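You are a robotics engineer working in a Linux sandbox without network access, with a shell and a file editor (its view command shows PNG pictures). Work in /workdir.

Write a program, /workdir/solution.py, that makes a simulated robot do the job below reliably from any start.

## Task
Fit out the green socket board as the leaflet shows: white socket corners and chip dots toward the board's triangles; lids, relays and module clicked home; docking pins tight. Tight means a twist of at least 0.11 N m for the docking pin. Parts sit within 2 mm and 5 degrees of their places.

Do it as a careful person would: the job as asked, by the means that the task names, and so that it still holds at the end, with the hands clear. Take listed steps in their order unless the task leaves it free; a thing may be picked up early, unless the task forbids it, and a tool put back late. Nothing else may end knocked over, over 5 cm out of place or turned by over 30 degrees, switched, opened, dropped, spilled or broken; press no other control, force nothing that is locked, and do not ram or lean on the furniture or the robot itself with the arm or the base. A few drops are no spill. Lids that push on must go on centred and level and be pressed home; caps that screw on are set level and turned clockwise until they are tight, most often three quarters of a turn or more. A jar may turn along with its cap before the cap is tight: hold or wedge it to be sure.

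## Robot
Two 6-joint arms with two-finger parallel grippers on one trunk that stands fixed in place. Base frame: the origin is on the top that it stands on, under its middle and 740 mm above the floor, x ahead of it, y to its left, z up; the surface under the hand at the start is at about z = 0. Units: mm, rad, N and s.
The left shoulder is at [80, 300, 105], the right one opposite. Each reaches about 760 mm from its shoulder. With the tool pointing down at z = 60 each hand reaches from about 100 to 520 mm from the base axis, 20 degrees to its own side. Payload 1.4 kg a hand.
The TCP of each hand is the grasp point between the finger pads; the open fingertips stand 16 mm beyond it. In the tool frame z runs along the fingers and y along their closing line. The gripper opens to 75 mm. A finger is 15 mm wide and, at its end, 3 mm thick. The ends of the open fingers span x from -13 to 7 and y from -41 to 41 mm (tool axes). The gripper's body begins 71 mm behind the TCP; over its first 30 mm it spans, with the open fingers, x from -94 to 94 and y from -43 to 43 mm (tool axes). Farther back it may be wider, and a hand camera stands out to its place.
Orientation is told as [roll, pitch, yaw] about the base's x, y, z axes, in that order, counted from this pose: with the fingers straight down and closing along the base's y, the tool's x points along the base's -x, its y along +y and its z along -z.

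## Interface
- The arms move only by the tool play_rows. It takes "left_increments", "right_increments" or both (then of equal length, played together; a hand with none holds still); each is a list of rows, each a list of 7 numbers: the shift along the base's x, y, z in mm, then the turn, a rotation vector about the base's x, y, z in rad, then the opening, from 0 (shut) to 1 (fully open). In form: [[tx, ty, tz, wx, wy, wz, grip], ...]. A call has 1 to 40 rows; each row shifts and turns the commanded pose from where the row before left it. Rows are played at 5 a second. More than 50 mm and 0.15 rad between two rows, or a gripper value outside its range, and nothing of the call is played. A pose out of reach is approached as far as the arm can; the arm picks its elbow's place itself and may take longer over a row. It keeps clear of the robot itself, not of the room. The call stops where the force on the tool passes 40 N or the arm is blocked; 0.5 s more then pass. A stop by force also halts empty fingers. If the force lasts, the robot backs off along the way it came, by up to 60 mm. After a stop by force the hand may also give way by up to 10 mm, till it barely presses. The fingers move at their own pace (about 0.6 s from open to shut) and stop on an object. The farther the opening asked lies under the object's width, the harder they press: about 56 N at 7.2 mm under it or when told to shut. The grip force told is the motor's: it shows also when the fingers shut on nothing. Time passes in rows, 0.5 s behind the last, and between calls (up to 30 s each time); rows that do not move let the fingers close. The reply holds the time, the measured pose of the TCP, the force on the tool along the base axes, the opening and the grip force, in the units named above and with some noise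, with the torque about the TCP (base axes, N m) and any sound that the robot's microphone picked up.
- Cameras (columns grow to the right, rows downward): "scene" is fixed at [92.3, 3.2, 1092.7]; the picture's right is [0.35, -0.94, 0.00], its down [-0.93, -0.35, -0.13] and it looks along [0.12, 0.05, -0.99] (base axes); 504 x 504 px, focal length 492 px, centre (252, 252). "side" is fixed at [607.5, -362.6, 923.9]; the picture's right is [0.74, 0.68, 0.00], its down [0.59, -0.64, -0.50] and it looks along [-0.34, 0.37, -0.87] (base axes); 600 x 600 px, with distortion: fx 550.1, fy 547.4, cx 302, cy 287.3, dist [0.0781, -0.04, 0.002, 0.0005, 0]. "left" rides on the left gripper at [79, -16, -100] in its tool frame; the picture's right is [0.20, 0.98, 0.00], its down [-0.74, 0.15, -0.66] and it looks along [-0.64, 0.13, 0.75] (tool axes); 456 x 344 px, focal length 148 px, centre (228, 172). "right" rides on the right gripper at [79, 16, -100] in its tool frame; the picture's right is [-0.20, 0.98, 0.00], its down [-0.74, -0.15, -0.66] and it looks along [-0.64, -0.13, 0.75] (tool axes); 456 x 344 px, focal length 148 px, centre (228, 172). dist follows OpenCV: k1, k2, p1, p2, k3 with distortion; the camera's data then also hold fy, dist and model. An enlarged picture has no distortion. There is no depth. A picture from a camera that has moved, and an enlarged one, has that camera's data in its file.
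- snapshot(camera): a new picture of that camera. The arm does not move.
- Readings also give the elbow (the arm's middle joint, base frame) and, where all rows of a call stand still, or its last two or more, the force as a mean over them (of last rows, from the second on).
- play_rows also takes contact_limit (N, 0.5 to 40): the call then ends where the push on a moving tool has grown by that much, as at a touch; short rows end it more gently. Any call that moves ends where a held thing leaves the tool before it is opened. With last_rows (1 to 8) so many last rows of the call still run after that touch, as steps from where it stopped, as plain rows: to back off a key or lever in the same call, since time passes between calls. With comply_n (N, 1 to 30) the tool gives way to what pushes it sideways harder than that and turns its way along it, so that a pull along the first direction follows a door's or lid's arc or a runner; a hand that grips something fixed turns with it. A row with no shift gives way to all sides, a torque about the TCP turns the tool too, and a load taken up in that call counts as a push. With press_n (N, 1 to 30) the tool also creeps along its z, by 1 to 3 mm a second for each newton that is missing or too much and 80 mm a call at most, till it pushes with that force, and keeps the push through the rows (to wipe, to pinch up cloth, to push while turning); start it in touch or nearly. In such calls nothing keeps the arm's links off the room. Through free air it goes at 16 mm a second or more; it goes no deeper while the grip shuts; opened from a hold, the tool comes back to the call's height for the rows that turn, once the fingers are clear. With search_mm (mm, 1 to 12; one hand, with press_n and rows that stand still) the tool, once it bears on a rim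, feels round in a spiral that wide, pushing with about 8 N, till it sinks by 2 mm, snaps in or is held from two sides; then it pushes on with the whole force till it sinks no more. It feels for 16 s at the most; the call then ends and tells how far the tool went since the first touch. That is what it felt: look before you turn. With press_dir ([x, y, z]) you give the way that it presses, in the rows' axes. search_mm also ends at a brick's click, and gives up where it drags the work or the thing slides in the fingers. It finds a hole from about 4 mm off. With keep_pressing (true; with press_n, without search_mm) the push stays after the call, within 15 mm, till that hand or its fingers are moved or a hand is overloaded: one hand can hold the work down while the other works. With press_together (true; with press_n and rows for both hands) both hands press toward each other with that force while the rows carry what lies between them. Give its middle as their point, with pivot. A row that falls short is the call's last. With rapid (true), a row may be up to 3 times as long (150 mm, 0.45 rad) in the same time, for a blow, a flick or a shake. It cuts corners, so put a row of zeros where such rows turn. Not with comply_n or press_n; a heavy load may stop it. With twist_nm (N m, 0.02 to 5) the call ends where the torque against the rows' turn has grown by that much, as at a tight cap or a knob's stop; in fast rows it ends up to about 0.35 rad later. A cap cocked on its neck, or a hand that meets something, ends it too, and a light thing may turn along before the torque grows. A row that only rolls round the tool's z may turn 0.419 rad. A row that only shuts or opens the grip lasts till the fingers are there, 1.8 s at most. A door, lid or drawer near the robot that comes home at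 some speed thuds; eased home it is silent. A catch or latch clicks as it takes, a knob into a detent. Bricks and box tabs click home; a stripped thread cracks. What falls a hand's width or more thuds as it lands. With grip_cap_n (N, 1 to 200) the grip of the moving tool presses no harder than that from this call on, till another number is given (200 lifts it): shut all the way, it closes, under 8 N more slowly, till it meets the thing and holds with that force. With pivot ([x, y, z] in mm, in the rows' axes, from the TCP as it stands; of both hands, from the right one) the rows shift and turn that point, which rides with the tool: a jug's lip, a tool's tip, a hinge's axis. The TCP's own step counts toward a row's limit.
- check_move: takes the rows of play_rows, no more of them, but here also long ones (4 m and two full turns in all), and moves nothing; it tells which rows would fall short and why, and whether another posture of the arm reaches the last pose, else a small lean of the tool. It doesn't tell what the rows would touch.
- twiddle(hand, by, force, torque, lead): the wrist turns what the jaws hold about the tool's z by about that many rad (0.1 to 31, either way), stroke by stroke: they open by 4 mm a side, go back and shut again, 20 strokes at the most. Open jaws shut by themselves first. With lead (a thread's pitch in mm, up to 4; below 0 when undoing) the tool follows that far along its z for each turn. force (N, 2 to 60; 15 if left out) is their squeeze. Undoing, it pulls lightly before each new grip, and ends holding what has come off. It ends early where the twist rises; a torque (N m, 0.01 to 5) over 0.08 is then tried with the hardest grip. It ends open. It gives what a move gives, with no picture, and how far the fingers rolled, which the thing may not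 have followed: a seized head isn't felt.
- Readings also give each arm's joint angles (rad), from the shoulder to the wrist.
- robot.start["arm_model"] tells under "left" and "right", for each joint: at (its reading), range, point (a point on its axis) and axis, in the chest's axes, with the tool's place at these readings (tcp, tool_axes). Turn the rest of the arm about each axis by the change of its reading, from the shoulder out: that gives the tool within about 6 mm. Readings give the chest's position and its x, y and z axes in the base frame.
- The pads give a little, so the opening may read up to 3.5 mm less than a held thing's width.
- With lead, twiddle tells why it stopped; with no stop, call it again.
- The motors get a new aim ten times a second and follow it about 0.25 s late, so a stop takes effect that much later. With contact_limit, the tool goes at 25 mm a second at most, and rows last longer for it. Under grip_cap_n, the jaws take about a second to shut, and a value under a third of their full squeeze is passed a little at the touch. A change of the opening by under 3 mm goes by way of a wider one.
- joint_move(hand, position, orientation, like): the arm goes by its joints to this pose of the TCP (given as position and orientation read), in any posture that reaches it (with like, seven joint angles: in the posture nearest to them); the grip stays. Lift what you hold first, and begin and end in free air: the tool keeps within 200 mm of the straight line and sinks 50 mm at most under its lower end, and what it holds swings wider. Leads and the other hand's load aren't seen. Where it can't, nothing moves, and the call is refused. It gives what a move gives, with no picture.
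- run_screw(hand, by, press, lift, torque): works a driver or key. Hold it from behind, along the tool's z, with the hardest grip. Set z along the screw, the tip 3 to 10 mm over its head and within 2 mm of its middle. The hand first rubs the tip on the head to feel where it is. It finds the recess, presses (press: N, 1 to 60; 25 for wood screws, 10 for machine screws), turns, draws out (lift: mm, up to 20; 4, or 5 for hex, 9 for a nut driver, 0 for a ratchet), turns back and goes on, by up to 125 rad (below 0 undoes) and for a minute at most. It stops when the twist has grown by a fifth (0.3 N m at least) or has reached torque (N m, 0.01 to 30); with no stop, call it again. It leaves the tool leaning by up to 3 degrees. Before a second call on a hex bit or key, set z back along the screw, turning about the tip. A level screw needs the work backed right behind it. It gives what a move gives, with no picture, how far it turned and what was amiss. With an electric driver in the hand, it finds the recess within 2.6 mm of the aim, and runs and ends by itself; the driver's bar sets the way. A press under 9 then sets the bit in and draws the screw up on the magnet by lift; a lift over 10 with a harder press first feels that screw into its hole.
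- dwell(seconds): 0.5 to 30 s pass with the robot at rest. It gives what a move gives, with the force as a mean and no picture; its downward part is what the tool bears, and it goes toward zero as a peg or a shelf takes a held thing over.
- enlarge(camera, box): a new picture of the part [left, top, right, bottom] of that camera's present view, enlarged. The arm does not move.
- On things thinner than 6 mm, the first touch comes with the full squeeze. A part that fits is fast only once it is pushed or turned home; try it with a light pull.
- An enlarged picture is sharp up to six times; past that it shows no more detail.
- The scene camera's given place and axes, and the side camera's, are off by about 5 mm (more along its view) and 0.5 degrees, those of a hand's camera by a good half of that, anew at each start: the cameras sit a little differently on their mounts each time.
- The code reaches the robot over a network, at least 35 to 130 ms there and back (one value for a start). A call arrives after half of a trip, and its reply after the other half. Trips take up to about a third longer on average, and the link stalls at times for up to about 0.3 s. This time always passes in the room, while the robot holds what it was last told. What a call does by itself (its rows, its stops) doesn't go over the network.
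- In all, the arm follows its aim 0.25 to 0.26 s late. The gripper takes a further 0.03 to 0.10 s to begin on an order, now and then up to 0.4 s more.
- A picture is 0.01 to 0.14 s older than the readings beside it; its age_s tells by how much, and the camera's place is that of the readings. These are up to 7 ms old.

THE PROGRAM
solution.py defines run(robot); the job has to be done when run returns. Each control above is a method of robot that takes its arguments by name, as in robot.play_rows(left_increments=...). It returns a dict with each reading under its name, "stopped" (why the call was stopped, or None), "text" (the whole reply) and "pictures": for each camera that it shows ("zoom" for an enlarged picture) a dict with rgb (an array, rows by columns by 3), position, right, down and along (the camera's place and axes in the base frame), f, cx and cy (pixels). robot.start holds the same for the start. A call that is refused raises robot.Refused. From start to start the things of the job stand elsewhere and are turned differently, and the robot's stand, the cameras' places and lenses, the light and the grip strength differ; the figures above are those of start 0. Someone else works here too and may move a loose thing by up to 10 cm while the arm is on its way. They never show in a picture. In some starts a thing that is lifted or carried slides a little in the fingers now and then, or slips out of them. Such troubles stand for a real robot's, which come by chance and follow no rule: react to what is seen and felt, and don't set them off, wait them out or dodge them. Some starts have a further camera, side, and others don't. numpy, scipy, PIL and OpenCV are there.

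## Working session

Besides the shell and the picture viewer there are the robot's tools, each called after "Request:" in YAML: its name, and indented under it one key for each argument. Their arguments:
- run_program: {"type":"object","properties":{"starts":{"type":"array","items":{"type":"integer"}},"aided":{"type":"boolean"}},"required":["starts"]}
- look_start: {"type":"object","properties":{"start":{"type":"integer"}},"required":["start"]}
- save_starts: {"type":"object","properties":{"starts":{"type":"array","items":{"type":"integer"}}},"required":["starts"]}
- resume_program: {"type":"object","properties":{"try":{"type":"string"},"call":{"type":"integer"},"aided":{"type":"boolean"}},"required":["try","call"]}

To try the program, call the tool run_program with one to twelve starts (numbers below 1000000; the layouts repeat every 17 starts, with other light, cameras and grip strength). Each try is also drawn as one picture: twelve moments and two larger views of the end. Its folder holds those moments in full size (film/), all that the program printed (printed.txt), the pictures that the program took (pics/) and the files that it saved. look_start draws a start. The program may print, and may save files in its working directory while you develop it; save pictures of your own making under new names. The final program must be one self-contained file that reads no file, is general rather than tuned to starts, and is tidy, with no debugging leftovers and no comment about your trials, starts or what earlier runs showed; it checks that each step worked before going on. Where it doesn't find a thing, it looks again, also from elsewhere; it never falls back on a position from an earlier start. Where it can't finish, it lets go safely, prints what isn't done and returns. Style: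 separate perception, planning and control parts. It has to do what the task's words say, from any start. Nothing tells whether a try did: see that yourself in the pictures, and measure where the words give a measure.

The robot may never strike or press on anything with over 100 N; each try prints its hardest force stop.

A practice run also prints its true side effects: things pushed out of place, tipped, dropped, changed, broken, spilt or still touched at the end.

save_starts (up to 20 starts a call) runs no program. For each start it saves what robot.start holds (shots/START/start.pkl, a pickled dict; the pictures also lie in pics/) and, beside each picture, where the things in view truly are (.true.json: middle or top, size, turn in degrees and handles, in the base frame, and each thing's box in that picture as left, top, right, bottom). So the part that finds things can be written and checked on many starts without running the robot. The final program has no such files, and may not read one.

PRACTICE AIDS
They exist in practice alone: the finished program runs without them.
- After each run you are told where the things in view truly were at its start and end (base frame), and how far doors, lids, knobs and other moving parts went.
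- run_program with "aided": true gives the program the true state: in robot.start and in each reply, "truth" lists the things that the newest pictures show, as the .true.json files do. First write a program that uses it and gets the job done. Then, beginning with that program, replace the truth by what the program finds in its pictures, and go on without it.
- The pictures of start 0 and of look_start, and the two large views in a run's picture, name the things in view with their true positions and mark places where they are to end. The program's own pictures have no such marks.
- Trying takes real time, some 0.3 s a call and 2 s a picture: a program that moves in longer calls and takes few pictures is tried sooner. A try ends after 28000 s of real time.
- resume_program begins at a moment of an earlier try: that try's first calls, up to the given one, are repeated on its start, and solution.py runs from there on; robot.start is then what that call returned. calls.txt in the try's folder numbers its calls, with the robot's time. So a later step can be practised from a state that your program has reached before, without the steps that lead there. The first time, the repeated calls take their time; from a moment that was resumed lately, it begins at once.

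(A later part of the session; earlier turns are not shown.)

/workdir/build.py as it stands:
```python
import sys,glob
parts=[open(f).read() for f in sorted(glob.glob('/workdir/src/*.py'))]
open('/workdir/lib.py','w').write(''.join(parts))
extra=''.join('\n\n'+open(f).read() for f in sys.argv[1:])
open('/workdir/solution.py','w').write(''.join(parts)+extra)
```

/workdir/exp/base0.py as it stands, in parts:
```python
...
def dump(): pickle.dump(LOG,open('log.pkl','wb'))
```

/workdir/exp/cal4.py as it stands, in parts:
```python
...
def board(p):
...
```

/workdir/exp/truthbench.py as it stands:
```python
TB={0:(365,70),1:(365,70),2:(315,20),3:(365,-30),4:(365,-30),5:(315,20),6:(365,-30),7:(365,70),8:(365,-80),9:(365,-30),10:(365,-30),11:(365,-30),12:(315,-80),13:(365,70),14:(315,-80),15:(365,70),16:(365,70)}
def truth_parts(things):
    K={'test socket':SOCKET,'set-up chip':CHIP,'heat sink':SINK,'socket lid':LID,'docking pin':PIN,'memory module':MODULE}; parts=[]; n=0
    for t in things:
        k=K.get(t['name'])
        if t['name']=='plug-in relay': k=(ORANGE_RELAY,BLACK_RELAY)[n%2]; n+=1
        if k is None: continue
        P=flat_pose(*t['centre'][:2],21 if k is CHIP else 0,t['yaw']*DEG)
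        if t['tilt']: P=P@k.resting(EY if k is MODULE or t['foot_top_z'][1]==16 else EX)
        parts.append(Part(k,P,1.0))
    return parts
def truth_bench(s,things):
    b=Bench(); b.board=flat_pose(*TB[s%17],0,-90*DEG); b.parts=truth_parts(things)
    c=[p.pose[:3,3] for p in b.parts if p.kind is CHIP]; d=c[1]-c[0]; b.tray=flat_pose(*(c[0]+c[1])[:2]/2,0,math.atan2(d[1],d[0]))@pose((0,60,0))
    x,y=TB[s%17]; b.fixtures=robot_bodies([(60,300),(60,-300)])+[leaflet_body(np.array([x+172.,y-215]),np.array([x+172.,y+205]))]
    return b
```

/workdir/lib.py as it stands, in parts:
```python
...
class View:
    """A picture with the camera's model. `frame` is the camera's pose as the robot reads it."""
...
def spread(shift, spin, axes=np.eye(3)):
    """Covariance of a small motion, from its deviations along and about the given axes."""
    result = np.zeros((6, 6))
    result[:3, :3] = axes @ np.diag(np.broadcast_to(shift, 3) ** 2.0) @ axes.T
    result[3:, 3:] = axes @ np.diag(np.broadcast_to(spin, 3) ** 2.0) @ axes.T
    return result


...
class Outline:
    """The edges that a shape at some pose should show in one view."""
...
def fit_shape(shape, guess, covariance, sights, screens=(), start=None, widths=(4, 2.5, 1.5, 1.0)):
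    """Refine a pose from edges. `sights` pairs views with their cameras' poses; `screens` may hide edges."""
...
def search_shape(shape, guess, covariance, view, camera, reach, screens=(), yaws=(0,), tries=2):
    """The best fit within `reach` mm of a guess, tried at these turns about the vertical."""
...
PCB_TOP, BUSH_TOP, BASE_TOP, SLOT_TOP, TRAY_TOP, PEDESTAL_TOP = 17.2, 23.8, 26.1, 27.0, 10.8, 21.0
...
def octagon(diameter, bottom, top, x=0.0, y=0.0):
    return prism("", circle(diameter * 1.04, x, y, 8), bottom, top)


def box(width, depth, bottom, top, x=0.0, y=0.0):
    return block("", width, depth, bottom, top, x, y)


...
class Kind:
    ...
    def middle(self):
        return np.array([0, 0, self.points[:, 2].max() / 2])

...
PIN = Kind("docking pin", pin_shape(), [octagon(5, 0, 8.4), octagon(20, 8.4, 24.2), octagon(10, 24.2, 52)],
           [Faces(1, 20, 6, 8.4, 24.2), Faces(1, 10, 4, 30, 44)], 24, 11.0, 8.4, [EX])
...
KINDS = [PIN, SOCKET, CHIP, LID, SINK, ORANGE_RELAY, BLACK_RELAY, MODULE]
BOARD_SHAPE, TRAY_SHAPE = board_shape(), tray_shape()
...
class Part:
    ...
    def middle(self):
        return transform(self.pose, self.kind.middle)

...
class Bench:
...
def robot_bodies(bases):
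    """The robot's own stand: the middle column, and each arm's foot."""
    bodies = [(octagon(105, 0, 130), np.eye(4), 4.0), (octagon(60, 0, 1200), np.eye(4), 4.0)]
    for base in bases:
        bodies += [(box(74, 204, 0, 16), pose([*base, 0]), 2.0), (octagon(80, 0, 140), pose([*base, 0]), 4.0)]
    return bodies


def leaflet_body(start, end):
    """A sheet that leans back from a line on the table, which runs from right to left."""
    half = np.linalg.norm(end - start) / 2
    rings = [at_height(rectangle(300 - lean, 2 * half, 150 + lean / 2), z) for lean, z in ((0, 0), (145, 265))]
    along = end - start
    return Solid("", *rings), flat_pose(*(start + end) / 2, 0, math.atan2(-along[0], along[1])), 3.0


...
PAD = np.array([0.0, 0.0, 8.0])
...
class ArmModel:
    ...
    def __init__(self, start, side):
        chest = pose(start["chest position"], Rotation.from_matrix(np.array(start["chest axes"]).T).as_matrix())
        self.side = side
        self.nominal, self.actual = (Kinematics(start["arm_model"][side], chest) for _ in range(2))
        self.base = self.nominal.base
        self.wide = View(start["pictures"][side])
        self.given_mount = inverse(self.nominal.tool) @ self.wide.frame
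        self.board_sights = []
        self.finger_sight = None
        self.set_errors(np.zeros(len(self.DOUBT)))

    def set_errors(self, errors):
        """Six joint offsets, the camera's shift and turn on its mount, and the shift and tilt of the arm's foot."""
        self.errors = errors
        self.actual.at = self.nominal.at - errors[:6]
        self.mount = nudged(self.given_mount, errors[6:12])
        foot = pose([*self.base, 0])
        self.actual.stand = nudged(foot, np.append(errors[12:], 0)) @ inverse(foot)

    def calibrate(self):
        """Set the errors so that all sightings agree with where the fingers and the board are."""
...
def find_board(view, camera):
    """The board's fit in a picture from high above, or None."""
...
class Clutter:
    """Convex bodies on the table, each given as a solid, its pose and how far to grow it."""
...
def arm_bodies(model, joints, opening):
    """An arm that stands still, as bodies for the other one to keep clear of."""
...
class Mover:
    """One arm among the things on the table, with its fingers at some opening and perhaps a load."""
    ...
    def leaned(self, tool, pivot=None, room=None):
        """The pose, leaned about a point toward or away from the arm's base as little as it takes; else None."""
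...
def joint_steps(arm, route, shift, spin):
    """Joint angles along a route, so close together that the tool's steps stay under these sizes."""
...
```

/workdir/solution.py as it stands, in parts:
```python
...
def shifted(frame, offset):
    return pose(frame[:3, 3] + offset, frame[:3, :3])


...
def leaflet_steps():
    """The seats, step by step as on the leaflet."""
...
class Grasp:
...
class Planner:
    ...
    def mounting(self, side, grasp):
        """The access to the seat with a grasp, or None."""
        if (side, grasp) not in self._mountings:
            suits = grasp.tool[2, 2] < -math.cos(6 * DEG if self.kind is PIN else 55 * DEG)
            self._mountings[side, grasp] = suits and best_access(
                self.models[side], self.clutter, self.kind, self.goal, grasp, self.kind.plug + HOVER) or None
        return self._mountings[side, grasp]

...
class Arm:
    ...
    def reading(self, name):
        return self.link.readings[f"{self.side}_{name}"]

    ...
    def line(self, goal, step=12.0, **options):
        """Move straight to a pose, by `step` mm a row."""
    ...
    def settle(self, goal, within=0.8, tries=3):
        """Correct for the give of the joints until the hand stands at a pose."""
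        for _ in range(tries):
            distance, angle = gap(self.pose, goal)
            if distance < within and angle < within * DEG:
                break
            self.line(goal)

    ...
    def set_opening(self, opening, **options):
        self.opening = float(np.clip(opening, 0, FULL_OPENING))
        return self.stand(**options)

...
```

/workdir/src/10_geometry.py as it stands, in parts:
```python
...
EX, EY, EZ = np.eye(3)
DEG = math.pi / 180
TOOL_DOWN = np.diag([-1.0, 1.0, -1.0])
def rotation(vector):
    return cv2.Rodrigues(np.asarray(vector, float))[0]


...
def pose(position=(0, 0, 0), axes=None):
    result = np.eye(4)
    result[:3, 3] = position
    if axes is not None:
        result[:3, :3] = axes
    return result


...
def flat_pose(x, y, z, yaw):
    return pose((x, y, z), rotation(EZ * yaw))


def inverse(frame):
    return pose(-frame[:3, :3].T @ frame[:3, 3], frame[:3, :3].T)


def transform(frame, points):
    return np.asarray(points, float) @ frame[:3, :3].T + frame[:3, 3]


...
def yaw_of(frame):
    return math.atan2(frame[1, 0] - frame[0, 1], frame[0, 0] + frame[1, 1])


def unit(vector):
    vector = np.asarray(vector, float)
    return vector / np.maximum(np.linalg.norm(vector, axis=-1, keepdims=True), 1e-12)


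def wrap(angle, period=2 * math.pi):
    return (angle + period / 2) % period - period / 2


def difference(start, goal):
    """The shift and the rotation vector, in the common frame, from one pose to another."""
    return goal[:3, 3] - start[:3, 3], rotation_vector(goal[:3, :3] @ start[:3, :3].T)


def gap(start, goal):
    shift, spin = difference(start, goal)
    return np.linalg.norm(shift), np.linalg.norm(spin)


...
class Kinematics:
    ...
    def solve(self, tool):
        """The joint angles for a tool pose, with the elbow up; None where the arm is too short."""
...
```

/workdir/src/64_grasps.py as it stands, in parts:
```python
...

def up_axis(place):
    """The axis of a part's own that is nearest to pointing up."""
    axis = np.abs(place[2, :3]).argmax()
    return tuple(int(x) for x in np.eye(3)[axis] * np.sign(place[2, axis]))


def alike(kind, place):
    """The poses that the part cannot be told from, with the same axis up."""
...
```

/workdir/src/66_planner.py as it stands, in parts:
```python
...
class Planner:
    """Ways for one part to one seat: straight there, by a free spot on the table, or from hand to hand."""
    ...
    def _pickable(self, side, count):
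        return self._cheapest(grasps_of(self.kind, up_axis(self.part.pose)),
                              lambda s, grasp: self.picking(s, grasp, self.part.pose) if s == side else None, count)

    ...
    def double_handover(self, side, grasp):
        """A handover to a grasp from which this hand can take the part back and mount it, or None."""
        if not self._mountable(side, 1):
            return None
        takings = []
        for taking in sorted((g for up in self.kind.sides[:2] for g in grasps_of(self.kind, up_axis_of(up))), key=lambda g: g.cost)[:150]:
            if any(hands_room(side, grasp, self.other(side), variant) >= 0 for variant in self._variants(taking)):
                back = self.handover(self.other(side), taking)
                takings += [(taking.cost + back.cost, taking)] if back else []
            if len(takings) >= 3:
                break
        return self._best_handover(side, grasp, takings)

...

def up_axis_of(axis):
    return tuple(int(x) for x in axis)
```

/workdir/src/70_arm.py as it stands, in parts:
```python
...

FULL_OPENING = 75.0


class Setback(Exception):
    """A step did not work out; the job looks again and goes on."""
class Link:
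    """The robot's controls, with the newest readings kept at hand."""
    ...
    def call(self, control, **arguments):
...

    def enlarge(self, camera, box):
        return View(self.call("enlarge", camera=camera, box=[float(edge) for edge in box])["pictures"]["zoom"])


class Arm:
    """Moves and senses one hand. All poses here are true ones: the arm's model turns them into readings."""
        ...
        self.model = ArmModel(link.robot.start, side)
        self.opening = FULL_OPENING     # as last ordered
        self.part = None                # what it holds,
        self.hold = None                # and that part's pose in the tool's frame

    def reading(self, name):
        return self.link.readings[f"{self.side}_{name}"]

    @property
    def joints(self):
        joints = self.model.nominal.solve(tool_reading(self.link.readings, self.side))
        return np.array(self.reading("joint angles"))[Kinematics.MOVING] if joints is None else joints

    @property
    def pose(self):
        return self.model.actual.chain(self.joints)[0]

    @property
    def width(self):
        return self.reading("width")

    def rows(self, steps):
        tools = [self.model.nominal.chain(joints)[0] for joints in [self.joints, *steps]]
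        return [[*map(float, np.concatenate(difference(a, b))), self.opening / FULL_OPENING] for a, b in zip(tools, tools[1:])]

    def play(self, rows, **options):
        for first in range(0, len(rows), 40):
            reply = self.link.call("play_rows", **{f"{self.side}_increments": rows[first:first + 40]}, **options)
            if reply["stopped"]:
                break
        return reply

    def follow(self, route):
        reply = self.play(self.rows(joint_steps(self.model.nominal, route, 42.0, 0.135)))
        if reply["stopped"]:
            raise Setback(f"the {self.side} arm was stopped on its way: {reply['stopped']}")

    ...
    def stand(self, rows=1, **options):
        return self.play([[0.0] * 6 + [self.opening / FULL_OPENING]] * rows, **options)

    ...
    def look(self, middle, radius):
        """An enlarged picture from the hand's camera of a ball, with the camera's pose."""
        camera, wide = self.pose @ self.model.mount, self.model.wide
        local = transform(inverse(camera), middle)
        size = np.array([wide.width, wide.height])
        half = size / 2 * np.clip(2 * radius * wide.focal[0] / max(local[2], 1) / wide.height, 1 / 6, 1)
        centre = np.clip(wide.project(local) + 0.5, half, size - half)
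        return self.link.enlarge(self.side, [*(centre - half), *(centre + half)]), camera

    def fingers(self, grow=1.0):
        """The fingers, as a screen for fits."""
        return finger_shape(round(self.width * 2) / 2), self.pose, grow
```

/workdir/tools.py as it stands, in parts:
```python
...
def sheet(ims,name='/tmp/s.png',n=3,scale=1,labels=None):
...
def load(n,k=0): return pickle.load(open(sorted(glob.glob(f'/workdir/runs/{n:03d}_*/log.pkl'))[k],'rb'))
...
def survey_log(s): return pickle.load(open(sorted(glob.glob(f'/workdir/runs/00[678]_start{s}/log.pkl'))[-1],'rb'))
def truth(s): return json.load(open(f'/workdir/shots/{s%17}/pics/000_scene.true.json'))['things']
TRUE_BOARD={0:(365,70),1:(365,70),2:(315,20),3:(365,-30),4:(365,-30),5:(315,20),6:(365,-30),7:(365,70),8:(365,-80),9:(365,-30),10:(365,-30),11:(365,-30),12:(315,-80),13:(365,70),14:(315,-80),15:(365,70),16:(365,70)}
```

View /workdir/start0/pics/000_scene.png

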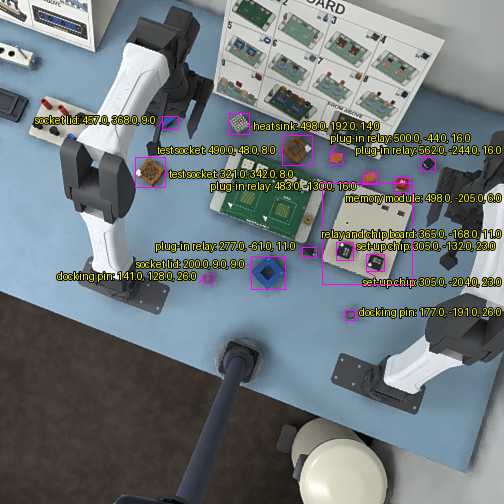

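View /workdir/start0/pics/000_side.png

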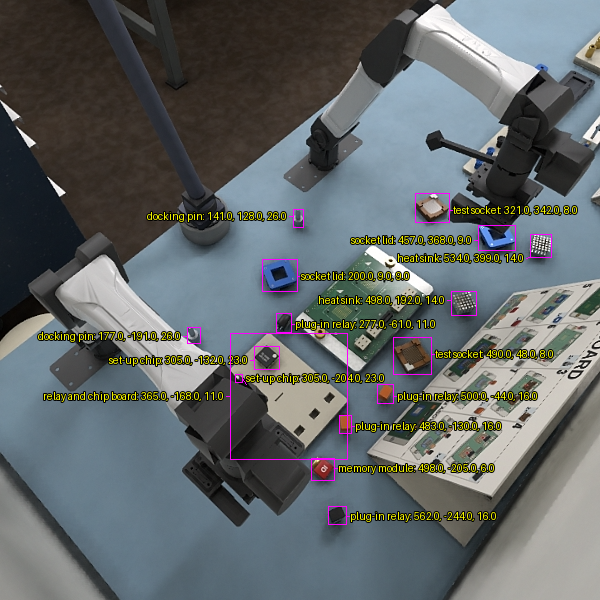

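```bash
cd /workdir && python3 -c "
import json
d=json.load(open('shots/0/pics/000_scene.true.json'))
print({k:v for k,v in d.items() if k!='things'})
for t in d['things']: print(t)
"; cat exp/v1.py
```

```text
{'time_s': 0.0}
{'name': 'test socket', 'centre': [490.0, 48.0, 8.0], 'size': [48.0, 48.0, 17.0], 'yaw': 68.0, 'tilt': 0, 'foot_top_z': [0.0, 17.0], 'box': [282, 135, 312, 165]}
{'name': 'set-up chip', 'centre': [305.0, -132.0, 23.0], 'size': [31.0, 31.0, 4.0], 'yaw': -180.0, 'tilt': 0, 'foot_top_z': [21.0, 25.0], 'box': [336, 242, 353, 260]}
{'name': 'heat sink', 'centre': [498.0, 192.0, 14.0], 'size': [32.0, 32.0, 27.0], 'yaw': -33.0, 'tilt': 0, 'foot_top_z': [0.0, 27.0], 'box': [229, 113, 249, 134]}
{'name': 'test socket', 'centre': [321.0, 342.0, 8.0], 'size': [48.0, 48.0, 17.0], 'yaw': -106.0, 'tilt': 0, 'foot_top_z': [0.0, 17.0], 'box': [135, 157, 165, 187]}
{'name': 'set-up chip', 'centre': [305.0, -204.0, 23.0], 'size': [31.0, 31.0, 4.0], 'yaw': -90.0, 'tilt': 0, 'foot_top_z': [21.0, 25.0], 'box': [366, 254, 384, 271]}
{'name': 'heat sink', 'centre': [534.0, 399.0, 14.0], 'size': [32.0, 32.0, 27.0], 'yaw': -66.0, 'tilt': 0, 'foot_top_z': [0.0, 27.0]}
{'name': 'socket lid', 'centre': [200.0, 9.0, 9.0], 'size': [55.0, 55.0, 18.0], 'yaw': 153.0, 'tilt': 0, 'foot_top_z': [0.0, 18.0], 'box': [251, 256, 285, 289]}
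{'name': 'docking pin', 'centre': [141.0, 128.0, 26.0], 'size': [20.0, 20.0, 52.0], 'yaw': -175.0, 'tilt': 0, 'foot_top_z': [0.0, 52.0], 'box': [203, 274, 213, 283]}
{'name': 'socket lid', 'centre': [457.0, 368.0, 9.0], 'size': [55.0, 55.0, 18.0], 'yaw': -122.0, 'tilt': 0, 'foot_top_z': [0.0, 18.0], 'box': [162, 116, 178, 129]}
{'name': 'docking pin', 'centre': [177.0, -191.0, 26.0], 'size': [20.0, 20.0, 52.0], 'yaw': 22.0, 'tilt': 0, 'foot_top_z': [0.0, 52.0], 'box': [345, 310, 355, 320]}
{'name': 'plug-in relay', 'centre': [483.0, -130.0, 16.0], 'size': [22.0, 16.0, 31.0], 'yaw': 135.0, 'tilt': 0, 'foot_top_z': [0.0, 31.0], 'box': [363, 172, 376, 184]}
{'name': 'plug-in relay', 'centre': [562.0, -244.0, 16.0], 'size': [22.0, 16.0, 31.0], 'yaw': 65.0, 'tilt': 0, 'foot_top_z': [0.0, 31.0], 'box': [421, 157, 435, 171]}
{'name': 'plug-in relay', 'centre': [500.0, -44.0, 16.0], 'size': [22.0, 16.0, 31.0], 'yaw': -81.0, 'tilt': 0, 'foot_top_z': [0.0, 31.0], 'box': [330, 153, 342, 164]}
{'name': 'plug-in relay', 'centre': [277.0, -61.0, 11.0], 'size': [22.0, 16.0, 31.0], 'yaw': 100.0, 'tilt': 90, 'foot_top_z': [0.0, 22.0], 'box': [302, 247, 316, 257]}
{'name': 'memory module', 'centre': [498.0, -205.0, 6.0], 'size': [26.0, 12.0, 30.0], 'yaw': 94.0, 'tilt': 90, 'foot_top_z': [0.0, 12.0], 'box': [395, 177, 409, 192]}
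{'name': 'relay and chip board', 'centre': [365.0, -168.0, 11.0], 'size': [152.0, 190.0, 21.0], 'yaw': -90.0, 'tilt': 0, 'foot_top_z': [0.0, 21.0], 'box': [322, 183, 412, 284]}
from tools import *
ims=[]
for s in map(int,__import__('sys').argv[1:]):
    L=survey_log(s)
    for l in L[:2]:
        v=View(l['pic']); f=find_board(v,v.frame) if l is L[0] else f
        ims.append(from_above(v,v.frame,0,1.6)[::-1,::-1])
sheet(ims,n=2)
```

```bash
cd /workdir && cat > src/50_closeups.py <<'EOF'


# ======================================================================
# Perception: close-ups from a hand's camera
# ======================================================================

def fit_resting(kind, place, view, camera, screens, reach):
    """A part that rests within `reach` mm of a pose."""
    doubt = spread([reach / 2, reach / 2, 1.0], [0.4 * DEG, 0.4 * DEG, 5 * DEG])
    return search_shape(kind.shape, place, doubt, view, camera, reach, screens, np.array([-5, 0, 5]) * DEG, 3)


def squared(kind, hold):
    """A part's pose in the tool's frame as shut fingers leave it: centred between them and flat against them."""
    closing = hold[1, :3]
    if kind is PIN:
        axis = unit(closing * [1, 1, 0])
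    else:
        axis = np.array(nearest_axis(closing), float)
    axes = rotation(np.cross(hold[:3, :3] @ axis, EY)) @ hold[:3, :3]
    return pose(transform(hold, kind.middle) * [1, 0, 1] - axes @ kind.middle, axes)


def fit_held(kind, hold, tool, view, camera, screens, reach):
    """A part between the fingers, within `reach` mm of this pose in the tool's frame."""
    guess = tool @ squared(kind, hold)
    doubt = spread([2.0, 0.5, 2.0], [1 * DEG, 4 * DEG, 1 * DEG], tool[:3, :3])
    if not reach:
        return fit_shape(kind.shape, guess, doubt, [(view, camera)], screens, tool @ hold)
    return search_shape(kind.shape, guess, doubt, view, camera, reach, screens)


def fit_board(board, view, camera, screens, reach):
    """The board, within `reach` mm of a pose, in a picture that shows a piece of it."""
    doubt = spread([2.0, 2.0, 1.0], [0.3 * DEG, 0.3 * DEG, 1 * DEG])
    if not reach:
        return fit_shape(BOARD_SHAPE, board, doubt, [(view, camera)], screens)
    return search_shape(BOARD_SHAPE, board, doubt, view, camera, reach, screens)
EOF
python3 - <<'EOF'
import re
p='/workdir/src/10_geometry.py'; s=open(p).read()
s=s.replace('''def wrap(angle''','''def nearest_axis(direction):
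    """The axis, with its sign, that is nearest to a direction."""
    number = np.abs(direction).argmax()
    return tuple(int(x) for x in np.eye(3)[number] * np.sign(direction[number]))


def wrap(angle''')
open(p,'w').write(s)
p='/workdir/src/64_grasps.py'; s=open(p).read()
s=s.replace('''def up_axis(place):
    """The axis of a part's own that is nearest to pointing up."""
    axis = np.abs(place[2, :3]).argmax()
    return tuple(int(x) for x in np.eye(3)[axis] * np.sign(place[2, axis]))


''','')
open(p,'w').write(s)
p='/workdir/src/66_planner.py'; s=open(p).read()
s=s.replace('''

def up_axis_of(axis):
    return tuple(int(x) for x in axis)
''','').replace('up_axis_of(up)','nearest_axis(up)').replace('up_axis(self.part.pose)','nearest_axis(self.part.pose[2, :3])')
open(p,'w').write(s)
p='/workdir/src/70_arm.py'; s=open(p).read()
s=s.replace('''    def enlarge(self, camera, box):
        return View(self.call("enlarge", camera=camera, box=[float(edge) for edge in box])["pictures"]["zoom"])
''','''    def enlarge(self, camera, box):
        return self.call("enlarge", camera=camera, box=[float(edge) for edge in box])["pictures"]["zoom"]
''').replace("return self.link.enlarge(self.side, [*(centre - half), *(centre + half)]), camera","return View(self.link.enlarge(self.side, [*(centre - half), *(centre + half)])), camera")
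open(p,'w').write(s)
EOF
cat > src/72_hands.py <<'EOF'


# ======================================================================
# Control: both arms over the bench
# ======================================================================

class Hands:
    """Moves either arm through free air, clear of the things on the bench and of the other arm."""

    OUTWARD, INWARD = 28 * DEG, -38 * DEG

    def __init__(self, link, bench):
        self.link, self.bench = link, bench
        self.arms = {side: Arm(link, side) for side in ("left", "right")}

    def other(self, arm):
        return self.arms[Planner.other(arm.side)]

    def mover(self, arm, bodies=None):
        other = self.other(arm)
        bodies = self.bench.bodies() if bodies is None else bodies
        load = None if arm.part is None else transform(arm.hold, arm.part.kind.points)
        opening = max(arm.opening, arm.width)
        return Mover(arm.model, Clutter(bodies + arm_bodies(other.model, other.joints, other.width)), opening, load)

    def travel(self, arm, goal, bodies=None):
        route = self.mover(arm, bodies).route(arm.joints, goal)
        if route is None:
            raise Setback(f"the {arm.side} arm finds no free way")
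        arm.follow(route)

    @staticmethod
    def rest_pose(arm, heading):
        heading *= 1 if arm.side == "left" else -1
        position = arm.model.base + 205 * np.array([math.cos(heading), math.sin(heading)])
        return pose([*position, 140], rotation(EZ * heading) @ TOOL_DOWN)

    def park(self, arm, heading=OUTWARD):
        goal = self.rest_pose(arm, heading)
        distance, angle = gap(arm.pose, goal)
        if distance > 30 or angle > 0.2:
            self.travel(arm, goal)

    def swing(self, heading):
        """Swing both hands, high over the table, to one heading."""
        rows = {side: arm.rows(joint_steps(arm.model.nominal, [arm.joints, arm.model.actual.solve(self.rest_pose(arm, heading))],
                                           *TRAVEL_STEP)) for side, arm in self.arms.items()}
        count = max(map(len, rows.values()))
        reply = self.link.call("play_rows", **{f"{side}_increments": rows[side] + [arm.still_row] * (count - len(rows[side]))
                                               for side, arm in self.arms.items()})
        if reply["stopped"]:
            raise Setback(f"the arms were stopped on their way: {reply['stopped']}")


class Calibration:
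    """Finds how an arm truly stands, from its camera's views of its own fingers and of the board."""

    VIEWS = [(0, 22, 0, 290), (-75, 0, 0, 230), (-40, 30, -25, 260), (0, -10, 0, 230), (40, 30, 25, 260), (75, 0, 0, 230)]

    def __init__(self, hands, arm):
        self.hands, self.arm, self.model, self.board = hands, arm, arm.model, hands.bench.board
        self.middle = transform(self.board, EZ * PCB_TOP)
        self.bodies = [(box(900, 400, 0, 500, 0, 370), self.board, 0.0), (box(2000, 2000, 0, 55), np.eye(4), 0.0),
                       (octagon(110, 0, 1200), np.eye(4), 0.0)]

    def sight_fingers(self):
        arm = self.arm
        view, camera = arm.look(transform(arm.pose, [-10, 0, -5]), 52)
        fit = search_shape(arm.fingers()[0], arm.pose, spread(3, 0.3 * DEG), view, camera, 8)
        if fit.support > 0.3:
            self.model.finger_sight = transform(inverse(camera) @ fit.pose, PAD)
            self.model.calibrate()

    def viewpoint(self, roll, tilt, bank, distance):
        heading = math.atan2(*(self.middle[:2] - self.model.base)[::-1])
        axes = Rotation.from_euler("ZYXZ", [heading, -tilt * DEG, bank * DEG, roll * DEG]).as_matrix() @ TOOL_DOWN
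        sight = unit(self.model.mount[:3, 2] + EZ * 1.1) * distance + self.model.mount[:3, 3]
        return self.hands.mover(self.arm, self.bodies).leaned(pose(self.middle - axes @ sight, axes), self.middle, room=12)

    def sight_board(self):
        rough = not self.model.board_sights
        view, camera = self.arm.look(self.middle, 135 if rough else 100)
        yaws = np.array([-7, -3.5, 0, 3.5, 7] if rough else [-3, 0, 3]) * DEG
        fit = search_shape(BOARD_SHAPE, self.board, spread(20, 5 * DEG), view, camera, 60 if rough else 25,
                           [self.arm.fingers()], yaws, 3 if rough else 2)
        if fit.support > 0.4:
            self.model.board_sights.append((self.arm.joints, inverse(camera) @ fit.pose, self.board))
            self.model.calibrate()

    def run(self):
        self.sight_fingers()
        for view in self.VIEWS:
            goal = self.viewpoint(*view)
            if goal is not None:
                self.hands.travel(self.arm, goal, self.bodies)
                self.arm.stand()
                self.sight_board()
        self.hands.travel(self.arm, self.hands.rest_pose(self.arm, Hands.OUTWARD), self.bodies)
EOF
python3 - <<'EOF'
p='/workdir/src/70_arm.py'; s=open(p).read()
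s=s.replace("FULL_OPENING = 75.0\n","FULL_OPENING = 75.0\nTRAVEL_STEP = 42.0, 0.135\n").replace("route, 42.0, 0.135)","route, *TRAVEL_STEP)")
s=s.replace('''    def rows(self, steps):''','''    @property
    def still_row(self):
        return [0.0] * 6 + [self.opening / FULL_OPENING]

    def rows(self, steps):''').replace("self.play([[0.0] * 6 + [self.opening / FULL_OPENING]] * rows, **options)","self.play([self.still_row] * rows, **options)")
open(p,'w').write(s)
EOF
cat > exp/h.py <<'EOF'
# ---- dev harness (appended by build.py) ----
import pickle,time,os,sys,traceback
from PIL import Image
exec(open('/workdir/exp/truthbench.py').read())
LOG=[]; NCALL=[0]; PICS=[0]
_call=Link.call
def _counted(self,control,**a):
    NCALL[0]+=1
    return _call(self,control,**a)
Link.call=_counted
def f1(x,n=1): return '['+' '.join(f'{v:.{n}f}' for v in np.ravel(x))+']'
def dd(a,b): s,r=difference(a,b); return f1(s,2)+f1(r/DEG,1)
def overlay(view,camera,items,scale=2):
    im=cv2.resize(view.rgb,None,fx=scale,fy=scale,interpolation=cv2.INTER_CUBIC)
    for k,(shape,place,screens) in enumerate(items):
        o=Outline(view,camera,shape,place,screens)
        for u in np.round((o.pixels+.5)*scale-.5).astype(int): im[max(0,u[1]):u[1]+2,max(0,u[0]):u[0]+2]=[(255,0,255),(255,255,0),(0,255,255)][k%3]
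    return im
def keep(tag,view,camera,items):
    PICS[0]+=1; Image.fromarray(overlay(view,camera,items)).save(f'o{NCALL[0]:04d}_{tag}.jpg',quality=88)
def mosaic(link,wide,n=3):
    w=wide.width/n
    T=[[link.enlarge('scene',[c*w,r*w,(c+1)*w,(r+1)*w]) for c in range(n)] for r in range(n)]
    p=dict(T[0][0]); p['rgb']=np.vstack([np.hstack([t['rgb'] for t in row]) for row in T]); return p
def save_state(hands,start,extra=None):
    b=hands.bench; ALL=list(b.parts)+[a.part for a in hands.arms.values() if a.part]
    S=dict(start=start,board=b.board,tray=b.tray,n=len(b.parts),parts=[(KINDS.index(p.kind),p.pose,p.doubt,p.mounted) for p in ALL],extra=extra,ncall=NCALL[0],
      arms={s:dict(errors=a.model.errors,bs=a.model.board_sights,fs=a.model.finger_sight,opening=a.opening,hold=a.hold,part=ALL.index(a.part) if a.part else None) for s,a in hands.arms.items()})
    pickle.dump(S,open(f'state{NCALL[0]}.pkl','wb')); print('STATE',NCALL[0])
def fixtures(board):
    return robot_bodies([(60,300),(60,-300)])+[leaflet_body(transform(board,[215,172,0])[:2],transform(board,[-205,172,0])[:2])]
def load_state(robot,path):
    S=pickle.load(open(path,'rb')); link=Link(robot); now=robot.start
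    class R: start=S['start']
    link.robot=R; b=Bench(S['board'],S['tray']); hands=Hands(link,b); link.robot=robot; NCALL[0]=S['ncall']
    ALL=[Part(KINDS[k],P,d,m) for k,P,d,m in S['parts']]; b.parts=ALL[:S['n']]; b.fixtures=fixtures(b.board)
    for s,a in hands.arms.items():
        A=S['arms'][s]; a.model.set_errors(A['errors']); a.model.board_sights=A['bs']; a.model.finger_sight=A['fs']; a.opening=A['opening']; a.hold=A['hold']; a.part=None if A['part'] is None else ALL[A['part']]
    return hands,S
def start_up(robot):
    s=int(os.getcwd().split('start')[-1].split('_')[0]); link=Link(robot); b=Bench(); hands=Hands(link,b); wide=View(robot.start['pictures']['scene'])
    hands.swing(Hands.OUTWARD); v=View(mosaic(link,wide)); f=find_board(v,v.frame)
    b.board=flat_pose(*f.pose[:2,3],0,yaw_of(f.pose))
    import json
    T=truth_bench(s,json.load(open(f'/workdir/shots/{s%17}/pics/000_scene.true.json'))['things']); b.board=T.board; b.tray=T.tray; b.parts=T.parts; b.fixtures=fixtures(b.board)
    for a in hands.arms.values():
        Calibration(hands,a).run(); print(a.side,len(a.model.board_sights),f1(a.model.errors[:6]/DEG),f1(a.model.errors[6:9]))
    save_state(hands,robot.start)
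    return hands
def begin(robot,path=None):
    return start_up(robot) if 'arm_model' in robot.start and robot.start.get('t',0)<1 else load_state(robot,path)[0]
EOF
cat > exp/e4.py <<'EOF'
def run(robot):
    hands=begin(robot)
EOF
python3 build.py exp/h.py exp/e4.py && python3 -c "import solution"
```

```text
(no output)
```

Request:
run_program:
  starts: [0,3]

```text
start 0: the program crashed; ended at 5 s after 11 calls; force stops 0; side effects: none; picture: runs/009_start0/film.png
truly, at the start (base frame, mm): test socket middle [490.0, 48.0, 8.0], turned 68.0 degrees; set-up chip middle [305.0, -132.0, 23.0], turned -180.0 degrees; heat sink middle [498.0, 192.0, 14.0], turned -33.0 degrees; test socket middle [321.0, 342.0, 8.0], turned -106.0 degrees; set-up chip middle [305.0, -204.0, 23.0], turned -90.0 degrees; heat sink middle [534.0, 399.0, 14.0], turned -66.0 degrees; socket lid middle [200.0, 9.0, 9.0], turned 153.0 degrees; docking pin middle [141.0, 128.0, 26.0], turned -175.0 degrees; socket lid middle [457.0, 368.0, 9.0], turned -122.0 degrees; docking pin middle [177.0, -191.0, 26.0], turned 22.0 degrees; plug-in relay middle [483.0, -130.0, 16.0], turned 135.0 degrees; plug-in relay middle [562.0, -244.0, 16.0], turned 65.0 degrees; plug-in relay middle [500.0, -44.0, 16.0], turned -81.0 degrees; plug-in relay middle [277.0, -61.0, 11.0], turned 100.0 degrees; memory module middle [498.0, -205.0, 6.0], turned 94.0 degrees; relay and chip board middle [365.0, -168.0, 11.0], turned -90.0 degrees
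truly, at the end (base frame, mm): test socket middle [490.0, 48.0, 8.0], turned 68.0 degrees; set-up chip middle [305.0, -132.0, 23.0], turned -180.0 degrees; heat sink middle [498.0, 192.0, 14.0], turned -33.0 degrees; test socket middle [321.0, 342.0, 8.0], turned -106.0 degrees; set-up chip middle [305.0, -204.0, 23.0], turned -90.0 degrees; heat sink middle [534.0, 399.0, 14.0], turned -66.0 degrees; socket lid middle [200.0, 9.0, 9.0], turned 153.0 degrees; docking pin middle [141.0, 128.0, 26.0], turned -175.0 degrees; socket lid middle [457.0, 368.0, 9.0], turned -122.0 degrees; docking pin middle [177.0, -191.0, 26.0], turned 22.0 degrees; plug-in relay middle [483.0, -130.0, 16.0], turned 135.0 degrees; plug-in relay middle [562.0, -244.0, 16.0], turned 65.0 degrees; plug-in relay middle [500.0, -44.0, 16.0], turned -81.0 degrees; plug-in relay middle [277.0, -61.0, 11.0], turned 100.0 degrees; memory module middle [498.0, -205.0, 6.0], turned 94.0 degrees; suction cup middle [329.0, 495.0, 21.0], turned -90.0 degrees
Traceback (most recent call last):
  File "solution.py", line 1680, in run
    hands=begin(robot)
  File "solution.py", line 1676, in begin
    return start_up(robot) if 'arm_model' in robot.start and robot.start.get('t',0)<1 else load_state(robot,path)[0]
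           ~~~~~~~~^^^^^^^
  File "solution.py", line 1672, in start_up
    Calibration(hands,a).run(); print(a.side,len(a.model.board_sights),f1(a.model.errors[:6]/DEG),f1(a.model.errors[6:9]))
    ~~~~~~~~~~~~~~~~~~~~~~~~^^
  File "solution.py", line 1618, in run
    goal = self.viewpoint(*view)
  File "solution.py", line 1601, in viewpoint
    axes = Rotation.from_euler("ZYXZ", [heading, -tilt * DEG, bank * DEG, roll * DEG]).as_matrix() @ TOOL_DOWN
           ~~~~~~~~~~~~~~~~~~~^^^^^^^^^^^^^^^^^^^^^^^^^^^^^^^^^^^^^^^^^^^^^^^^^^^^^^^^
  File "scipy/spatial/transform/_rotation.pyx", line 1413, in scipy.spatial.transform._rotation.Rotation.from_euler
ValueError: Expected axis specification to be a non-empty string of upto 3 characters, got ZYXZ

start 3: the program crashed; ended at 5 s after 11 calls; force stops 0; side effects: none; picture: runs/009_start3/film.png
truly, at the start (base frame, mm): test socket middle [215.0, 147.0, 8.0], turned -22.0 degrees; set-up chip middle [306.0, -225.0, 23.0], turned 180.0 degrees; heat sink middle [421.0, 165.0, 14.0], turned 13.0 degrees; test socket middle [100.0, 159.0, 8.0], turned -138.0 degrees; set-up chip middle [306.0, -297.0, 23.0], turned -90.0 degrees; heat sink middle [470.0, 239.0, 14.0], turned -176.0 degrees; socket lid middle [256.0, 324.0, 9.0], turned 87.0 degrees; docking pin middle [212.0, 20.0, 26.0], turned 20.0 degrees; socket lid middle [303.0, 197.0, 9.0], turned -13.0 degrees; docking pin middle [232.0, -284.0, 26.0], turned 135.0 degrees; plug-in relay middle [395.0, -450.0, 16.0], turned 170.0 degrees; plug-in relay middle [481.0, 174.0, 16.0], turned -52.0 degrees; plug-in relay middle [444.0, -383.0, 16.0], turned 79.0 degrees; plug-in relay middle [479.0, -2.0, 16.0], turned -49.0 degrees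; memory module middle [339.0, -399.0, 6.0], turned -60.0 degrees; relay and chip board middle [366.0, -261.0, 11.0], turned -90.0 degrees
truly, at the end (base frame, mm): test socket middle [215.0, 147.0, 8.0], turned -22.0 degrees; set-up chip middle [306.0, -225.0, 23.0], turned 180.0 degrees; heat sink middle [421.0, 165.0, 14.0], turned 13.0 degrees; test socket middle [100.0, 159.0, 8.0], turned -138.0 degrees; set-up chip middle [306.0, -297.0, 23.0], turned -90.0 degrees; heat sink middle [470.0, 239.0, 14.0], turned -176.0 degrees; socket lid middle [256.0, 324.0, 9.0], turned 87.0 degrees; docking pin middle [212.0, 20.0, 26.0], turned 20.0 degrees; socket lid middle [303.0, 197.0, 9.0], turned -13.0 degrees; docking pin middle [232.0, -284.0, 26.0], turned 135.0 degrees; plug-in relay middle [395.0, -450.0, 16.0], turned 170.0 degrees; plug-in relay middle [481.0, 174.0, 16.0], turned -52.0 degrees; plug-in relay middle [444.0, -383.0, 16.0], turned 79.0 degrees; plug-in relay middle [479.0, -2.0, 16.0], turned -49.0 degrees; memory module middle [339.0, -399.0, 6.0], turned -60.0 degrees; suction cup middle [329.0, 395.0, 21.0], turned -90.0 degrees
Traceback (most recent call last):
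  File "solution.py", line 1680, in run
    hands=begin(robot)
  File "solution.py", line 1676, in begin
    return start_up(robot) if 'arm_model' in robot.start and robot.start.get('t',0)<1 else load_state(robot,path)[0]
           ~~~~~~~~^^^^^^^
  File "solution.py", line 1672, in start_up
    Calibration(hands,a).run(); print(a.side,len(a.model.board_sights),f1(a.model.errors[:6]/DEG),f1(a.model.errors[6:9]))
    ~~~~~~~~~~~~~~~~~~~~~~~~^^
  File "solution.py", line 1618, in run
    goal = self.viewpoint(*view)
  File "solution.py", line 1601, in viewpoint
    axes = Rotation.from_euler("ZYXZ", [heading, -tilt * DEG, bank * DEG, roll * DEG]).as_matrix() @ TOOL_DOWN
           ~~~~~~~~~~~~~~~~~~~^^^^^^^^^^^^^^^^^^^^^^^^^^^^^^^^^^^^^^^^^^^^^^^^^^^^^^^^
  File "scipy/spatial/transform/_rotation.pyx", line 1413, in scipy.spatial.transform._rotation.Rotation.from_euler
ValueError: Expected axis specification to be a non-empty string of upto 3 characters, got ZYXZ
```

```bash
cd /workdir && python3 - <<'EOF'
p='/workdir/src/72_hands.py'; s=open(p).read()
s=s.replace('''Rotation.from_euler("ZYXZ", [heading, -tilt * DEG, bank * DEG, roll * DEG]).as_matrix() @ TOOL_DOWN''','''Rotation.from_euler("ZYX", [heading, -tilt * DEG, bank * DEG]).as_matrix() @ rotation(EZ * roll * DEG) @ TOOL_DOWN''')
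open(p,'w').write(s)
EOF
cat > exp/w1.py <<'EOF'
def status(arm,tag,r=None):
    r=r or arm.link.readings
    print(f'  {tag}: F',f1(arm.reading('contact_force'),0),'w',arm.width,'g',arm.reading('gripper_force'),r.get('stopped') or '',{k:v for k,v in r.items() if not k.startswith(('left_','right_','chest')) and k not in('t','stopped','text','pictures')} or '')
def pick(hands,part,pk):
    arm=hands.arms[pk.side]; acc=pk.access; kind=part.kind; bench=hands.bench
    hands.park(hands.other(arm)); arm.opening=acc.opening; hands.travel(arm,acc.clear); arm.stand()
    print(kind.name,pk.side,'clear err',dd(acc.clear,arm.pose))
    view,cam=arm.look(part.middle,kind.radius+12); scr=[arm.fingers()]+bench.screens([part])
    f=fit_resting(kind,acc.place,view,cam,scr,10); keep('rest',view,cam,[(kind.shape,f.pose,scr)])
    print('  rest %.2f'%f.support,dd(acc.place,f.pose))
    fix=f.pose@inverse(acc.place); tool=fix@acc.tool
    arm.line(fix@acc.lifted); arm.settle(fix@acc.lifted); print('  lifted',dd(fix@acc.lifted,arm.pose))
    arm.line(tool,4); print('  at',dd(tool,arm.pose)); arm.settle(tool); print('  settled',dd(tool,arm.pose))
    before=arm.pose; arm.set_opening(0); status(arm,'shut'); print('  moved by shutting',dd(before,arm.pose))
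    arm.hold=inverse(arm.pose)@f.pose; arm.part=part; bench.parts.remove(part)
    arm.line(fix@acc.lifted,4); arm.line(fix@acc.clear); status(arm,'up')
    look_held(arm,5); return arm
def look_held(arm,reach=0):
    kind=arm.part.kind; view,cam=arm.look(transform(arm.pose@arm.hold,kind.middle),kind.radius+8)
    f=fit_held(kind,arm.hold,arm.pose,view,cam,[arm.fingers()],reach); keep('held',view,cam,[(kind.shape,f.pose,[arm.fingers()]),(arm.fingers()[0],arm.pose,[(kind.screen,f.pose,0)])])
    h=inverse(arm.pose)@f.pose; print('  held %.2f'%f.support,dd(arm.hold,h),'sq',dd(squared(kind,h),h)); arm.hold=h
def measure(hands,arm,seat,place,tag,reach=0):
    kind=arm.part.kind; bench=hands.bench; now=arm.pose@arm.hold
    view,cam=arm.look((transform(now,kind.middle)+place[:3,3])/2,kind.radius+22)
    f=fit_held(kind,arm.hold,arm.pose,view,cam,[arm.fingers(),(BOARD_SHAPE,bench.board,-.5)]+[(s,p,-.5) for s,p,_ in bench.screens()],0); h=inverse(arm.pose)@f.pose
    scr=[arm.fingers(),(kind.screen,f.pose,0.7)]+bench.screens()
    b=fit_board(bench.board,view,cam,scr,reach); keep(tag,view,cam,[(kind.shape,f.pose,[arm.fingers()]),(BOARD_SHAPE,b.pose,scr)])
    goal=b.pose@inverse(bench.board)@place
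    print(f'  {tag} held %.2f'%f.support,dd(arm.hold,h),'board %.2f'%b.support,dd(place,goal),'OFF',dd(goal,f.pose)); arm.hold=h
    return goal
def to_seat(hands,arm,seat):
    part=arm.part; kind=part.kind; bench=hands.bench
    P=Planner(bench,[a.model for a in hands.arms.values()],part,seat); acc=P.mounting(arm.side,Grasp(inverse(arm.hold),arm.width+1))
    hands.travel(arm,acc.clear); arm.line(acc.lifted); arm.stand()
    goal=measure(hands,arm,seat,acc.place,'hover',5)
    for k in range(4):
        T=shifted(goal,EZ*(kind.plug+2))@inverse(arm.hold); arm.line(T,4); print('  servo',dd(T,arm.pose))
    goal=measure(hands,arm,seat,acc.place,'hover')
    return acc,goal
def choose(hands,seat,number=0):
    part=[p for p in hands.bench.parts if p.kind is seat.kind and not p.mounted][number]
    return part,Planner(hands.bench,[a.model for a in hands.arms.values()],part,seat).pick()
EOF
cat > exp/e4.py <<'EOF'
def run(robot):
    hands=begin(robot); steps=leaflet_steps()
    seat=steps[1][0]; part,pk=choose(hands,seat); arm=pick(hands,part,pk); acc,goal=to_seat(hands,arm,seat)
    save_state(hands,robot.start)
    for k in range(6):
        arm.line(shifted(arm.pose,-EZ*2.5),1.3); status(arm,'down '+dd(goal,arm.pose@arm.hold))
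    measure(hands,arm,seat,acc.place,'in')
EOF
python3 build.py exp/h.py exp/w1.py exp/e4.py && python3 -m pyflakes solution.py | head
```

```text
python3.13: No module named pyflakes
```

Request:
run_program:
  starts: [3]

```text
start 3: the program ran to its end; ended at 90 s after 78 calls; force stops 0; side effects: lb socket0 is still touched; picture: runs/010_start3/film.png
truly, at the start (base frame, mm): test socket middle [215.0, 147.0, 8.0], turned -22.0 degrees; set-up chip middle [306.0, -225.0, 23.0], turned 180.0 degrees; heat sink middle [421.0, 165.0, 14.0], turned 13.0 degrees; test socket middle [100.0, 159.0, 8.0], turned -138.0 degrees; set-up chip middle [306.0, -297.0, 23.0], turned -90.0 degrees; heat sink middle [470.0, 239.0, 14.0], turned -176.0 degrees; socket lid middle [256.0, 324.0, 9.0], turned 87.0 degrees; docking pin middle [212.0, 20.0, 26.0], turned 20.0 degrees; socket lid middle [303.0, 197.0, 9.0], turned -13.0 degrees; docking pin middle [232.0, -284.0, 26.0], turned 135.0 degrees; plug-in relay middle [395.0, -450.0, 16.0], turned 170.0 degrees; plug-in relay middle [481.0, 174.0, 16.0], turned -52.0 degrees; plug-in relay middle [444.0, -383.0, 16.0], turned 79.0 degrees; plug-in relay middle [479.0, -2.0, 16.0], turned -49.0 degrees; memory module middle [339.0, -399.0, 6.0], turned -60.0 degrees; relay and chip board middle [366.0, -261.0, 11.0], turned -90.0 degrees
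truly, at the end (base frame, mm): test socket middle [343.0, 12.0, 26.0], turned -90.0 degrees; set-up chip middle [306.0, -225.0, 23.0], turned 180.0 degrees; heat sink middle [421.0, 165.0, 14.0], turned 13.0 degrees; test socket middle [100.0, 159.0, 8.0], turned -138.0 degrees; set-up chip middle [306.0, -297.0, 23.0], turned -90.0 degrees; heat sink middle [470.0, 239.0, 14.0], turned -176.0 degrees; socket lid middle [256.0, 324.0, 9.0], turned 87.0 degrees; docking pin middle [212.0, 20.0, 26.0], turned 20.0 degrees; socket lid middle [303.0, 197.0, 9.0], turned -13.0 degrees; docking pin middle [232.0, -284.0, 26.0], turned 135.0 degrees; plug-in relay middle [395.0, -450.0, 16.0], turned 170.0 degrees; plug-in relay middle [481.0, 174.0, 16.0], turned -52.0 degrees; plug-in relay middle [444.0, -383.0, 16.0], turned 79.0 degrees; plug-in relay middle [479.0, -2.0, 16.0], turned -49.0 degrees; memory module middle [339.0, -399.0, 6.0], turned -60.0 degrees; socket board middle [365.0, -30.0, 14.0], turned -90.0 degrees
left 6 [-0.3 0.7 -0.1 2.1 -1.1 1.2] [-0.4 -0.1 -0.2]
right 6 [0.8 0.0 0.2 0.5 2.2 2.7] [1.1 -0.6 -0.2]
STATE 50
socket right clear err [-0.80 -0.30 0.54][0.3 0.1 -0.2]
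  rest 0.67 [-0.50 0.55 1.52][-0.0 0.2 -0.1]
  lifted [0.01 0.18 0.09][-0.4 0.0 -0.1]
  at [-0.14 0.04 -0.91][-0.3 -0.1 0.3]
  settled [-0.16 -0.58 -1.56][0.1 0.0 -0.3]
  shut: F [-1 -7 0] w 47.1 g 54.8  {"right joints allow a turn about the tool's z of": [0.873, -0.524]}
  moved by shutting [0.19 0.80 1.19][0.2 -0.1 0.1]
  up: F [-2 -7 -2] w 47.1 g 54.6  {"right joints allow a turn about the tool's z of": [0.349, -0.524]}
  held 0.63 [-1.32 -0.65 -1.02][0.6 -0.3 -0.0] sq [-0.00 -0.36 -0.00][0.4 0.0 -0.2]
  hover held 0.68 [0.53 0.11 0.84][-0.3 -2.3 -0.1] board 0.76 [-1.56 1.08 1.09][-0.0 -0.0 0.2] OFF [1.10 -2.20 8.93][2.3 0.5 -0.1]
  servo [0.32 0.48 1.65][0.3 -0.1 0.1]
  servo [-0.27 0.58 0.17][0.0 -0.0 0.1]
  servo [-0.27 0.48 0.18][0.0 -0.0 0.1]
  servo [-0.27 0.48 0.18][0.0 -0.0 0.1]
  hover held 0.66 [0.24 0.10 -0.21][-0.0 0.3 0.1] board 0.78 [-1.69 0.53 1.06][-0.1 -0.0 0.1] OFF [-0.22 0.81 9.43][-0.3 -0.0 0.0]
STATE 71
  down [-0.40 -0.60 5.96][-0.6 -0.0 0.0]: F [3 4 1] w 47.0 g 54.1  {"right joints allow a turn about the tool's z of": [2.793, -1.222]}
  down [-0.00 -0.51 4.16][-0.6 -0.0 0.0]: F [1 2 0] w 47.0 g 55.2  {"right joints allow a turn about the tool's z of": [2.793, -1.222]}
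  down [0.29 -0.91 1.76][-0.6 -0.0 0.0]: F [1 2 0] w 47.0 g 54.6  {"right joints allow a turn about the tool's z of": [2.793, -1.222]}
  down [0.02 -0.39 0.25][-0.5 -0.1 0.0]: F [2 3 2] w 47.0 g 54.5  {"right joints allow a turn about the tool's z of": [2.793, -1.222]}
  down [0.56 -0.78 -0.35][-0.5 -0.2 0.0]: F [5 6 9] w 47.0 g 54.8  {"right joints allow a turn about the tool's z of": [2.793, -1.222]}
  down [0.30 -0.81 -0.64][-0.6 -0.4 0.0]: F [4 6 10] w 47.0 g 55.1  {"right joints allow a turn about the tool's z of": [2.793, -1.222]}
  in held 0.62 [0.84 0.25 -0.97][-0.1 0.3 0.1] board 0.76 [-1.14 0.17 -0.41][-0.1 0.1 0.0] OFF [-0.51 -1.24 1.84][-0.8 -0.5 0.1]
```

```bash
cd /workdir && cat > sh.py <<'EOF'
import sys,glob
from tools import *
n=int(sys.argv[1].split(':')[0]); d=sorted(glob.glob(f'runs/{n:03d}_start'+(sys.argv[1].split(':')[1] if ':' in sys.argv[1] else '*')))[0]
fs=[f for p in sys.argv[4:] for f in sorted(glob.glob(f'{d}/{p}'))]
sheet([np.array(Image.open(f).convert('RGB')) for f in fs],n=int(sys.argv[2]),scale=float(sys.argv[3]),labels=[f.split('/')[-1][:-4] for f in fs])
EOF
ls runs/010_start3; ./py sh.py 10 2 0.8 'o*rest.jpg' 'o*held.jpg' o0071* 'o*in.jpg'; sed -n 50,80p runs/010_start3/calls.txt | cut -c1-200
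```

```text
calls.txt
film
film.png
o0053_rest.jpg
o0062_held.jpg
o0066_hover.jpg
o0071_hover.jpg
o0078_in.jpg
pics
printed.txt
solution.py
state50.pkl
state71.pkl
50 60.9 s play_rows
51 66.9 s play_rows
52 67.7 s play_rows
53 67.8 s enlarge
54 69.0 s play_rows
55 70.2 s play_rows
56 71.0 s play_rows
57 71.7 s play_rows
58 72.5 s play_rows
59 74.0 s play_rows
60 75.1 s play_rows
61 76.1 s play_rows
62 76.2 s enlarge
63 78.8 s play_rows
64 79.8 s play_rows
65 80.6 s play_rows
66 80.7 s enlarge
67 81.8 s play_rows
68 82.5 s play_rows
69 83.3 s play_rows
70 84.0 s play_rows
71 84.1 s enlarge
72 85.2 s play_rows
73 86.2 s play_rows
74 87.2 s play_rows
75 88.2 s play_rows
76 89.1 s play_rows
77 90.1 s play_rows
78 90.2 s enlarge
```

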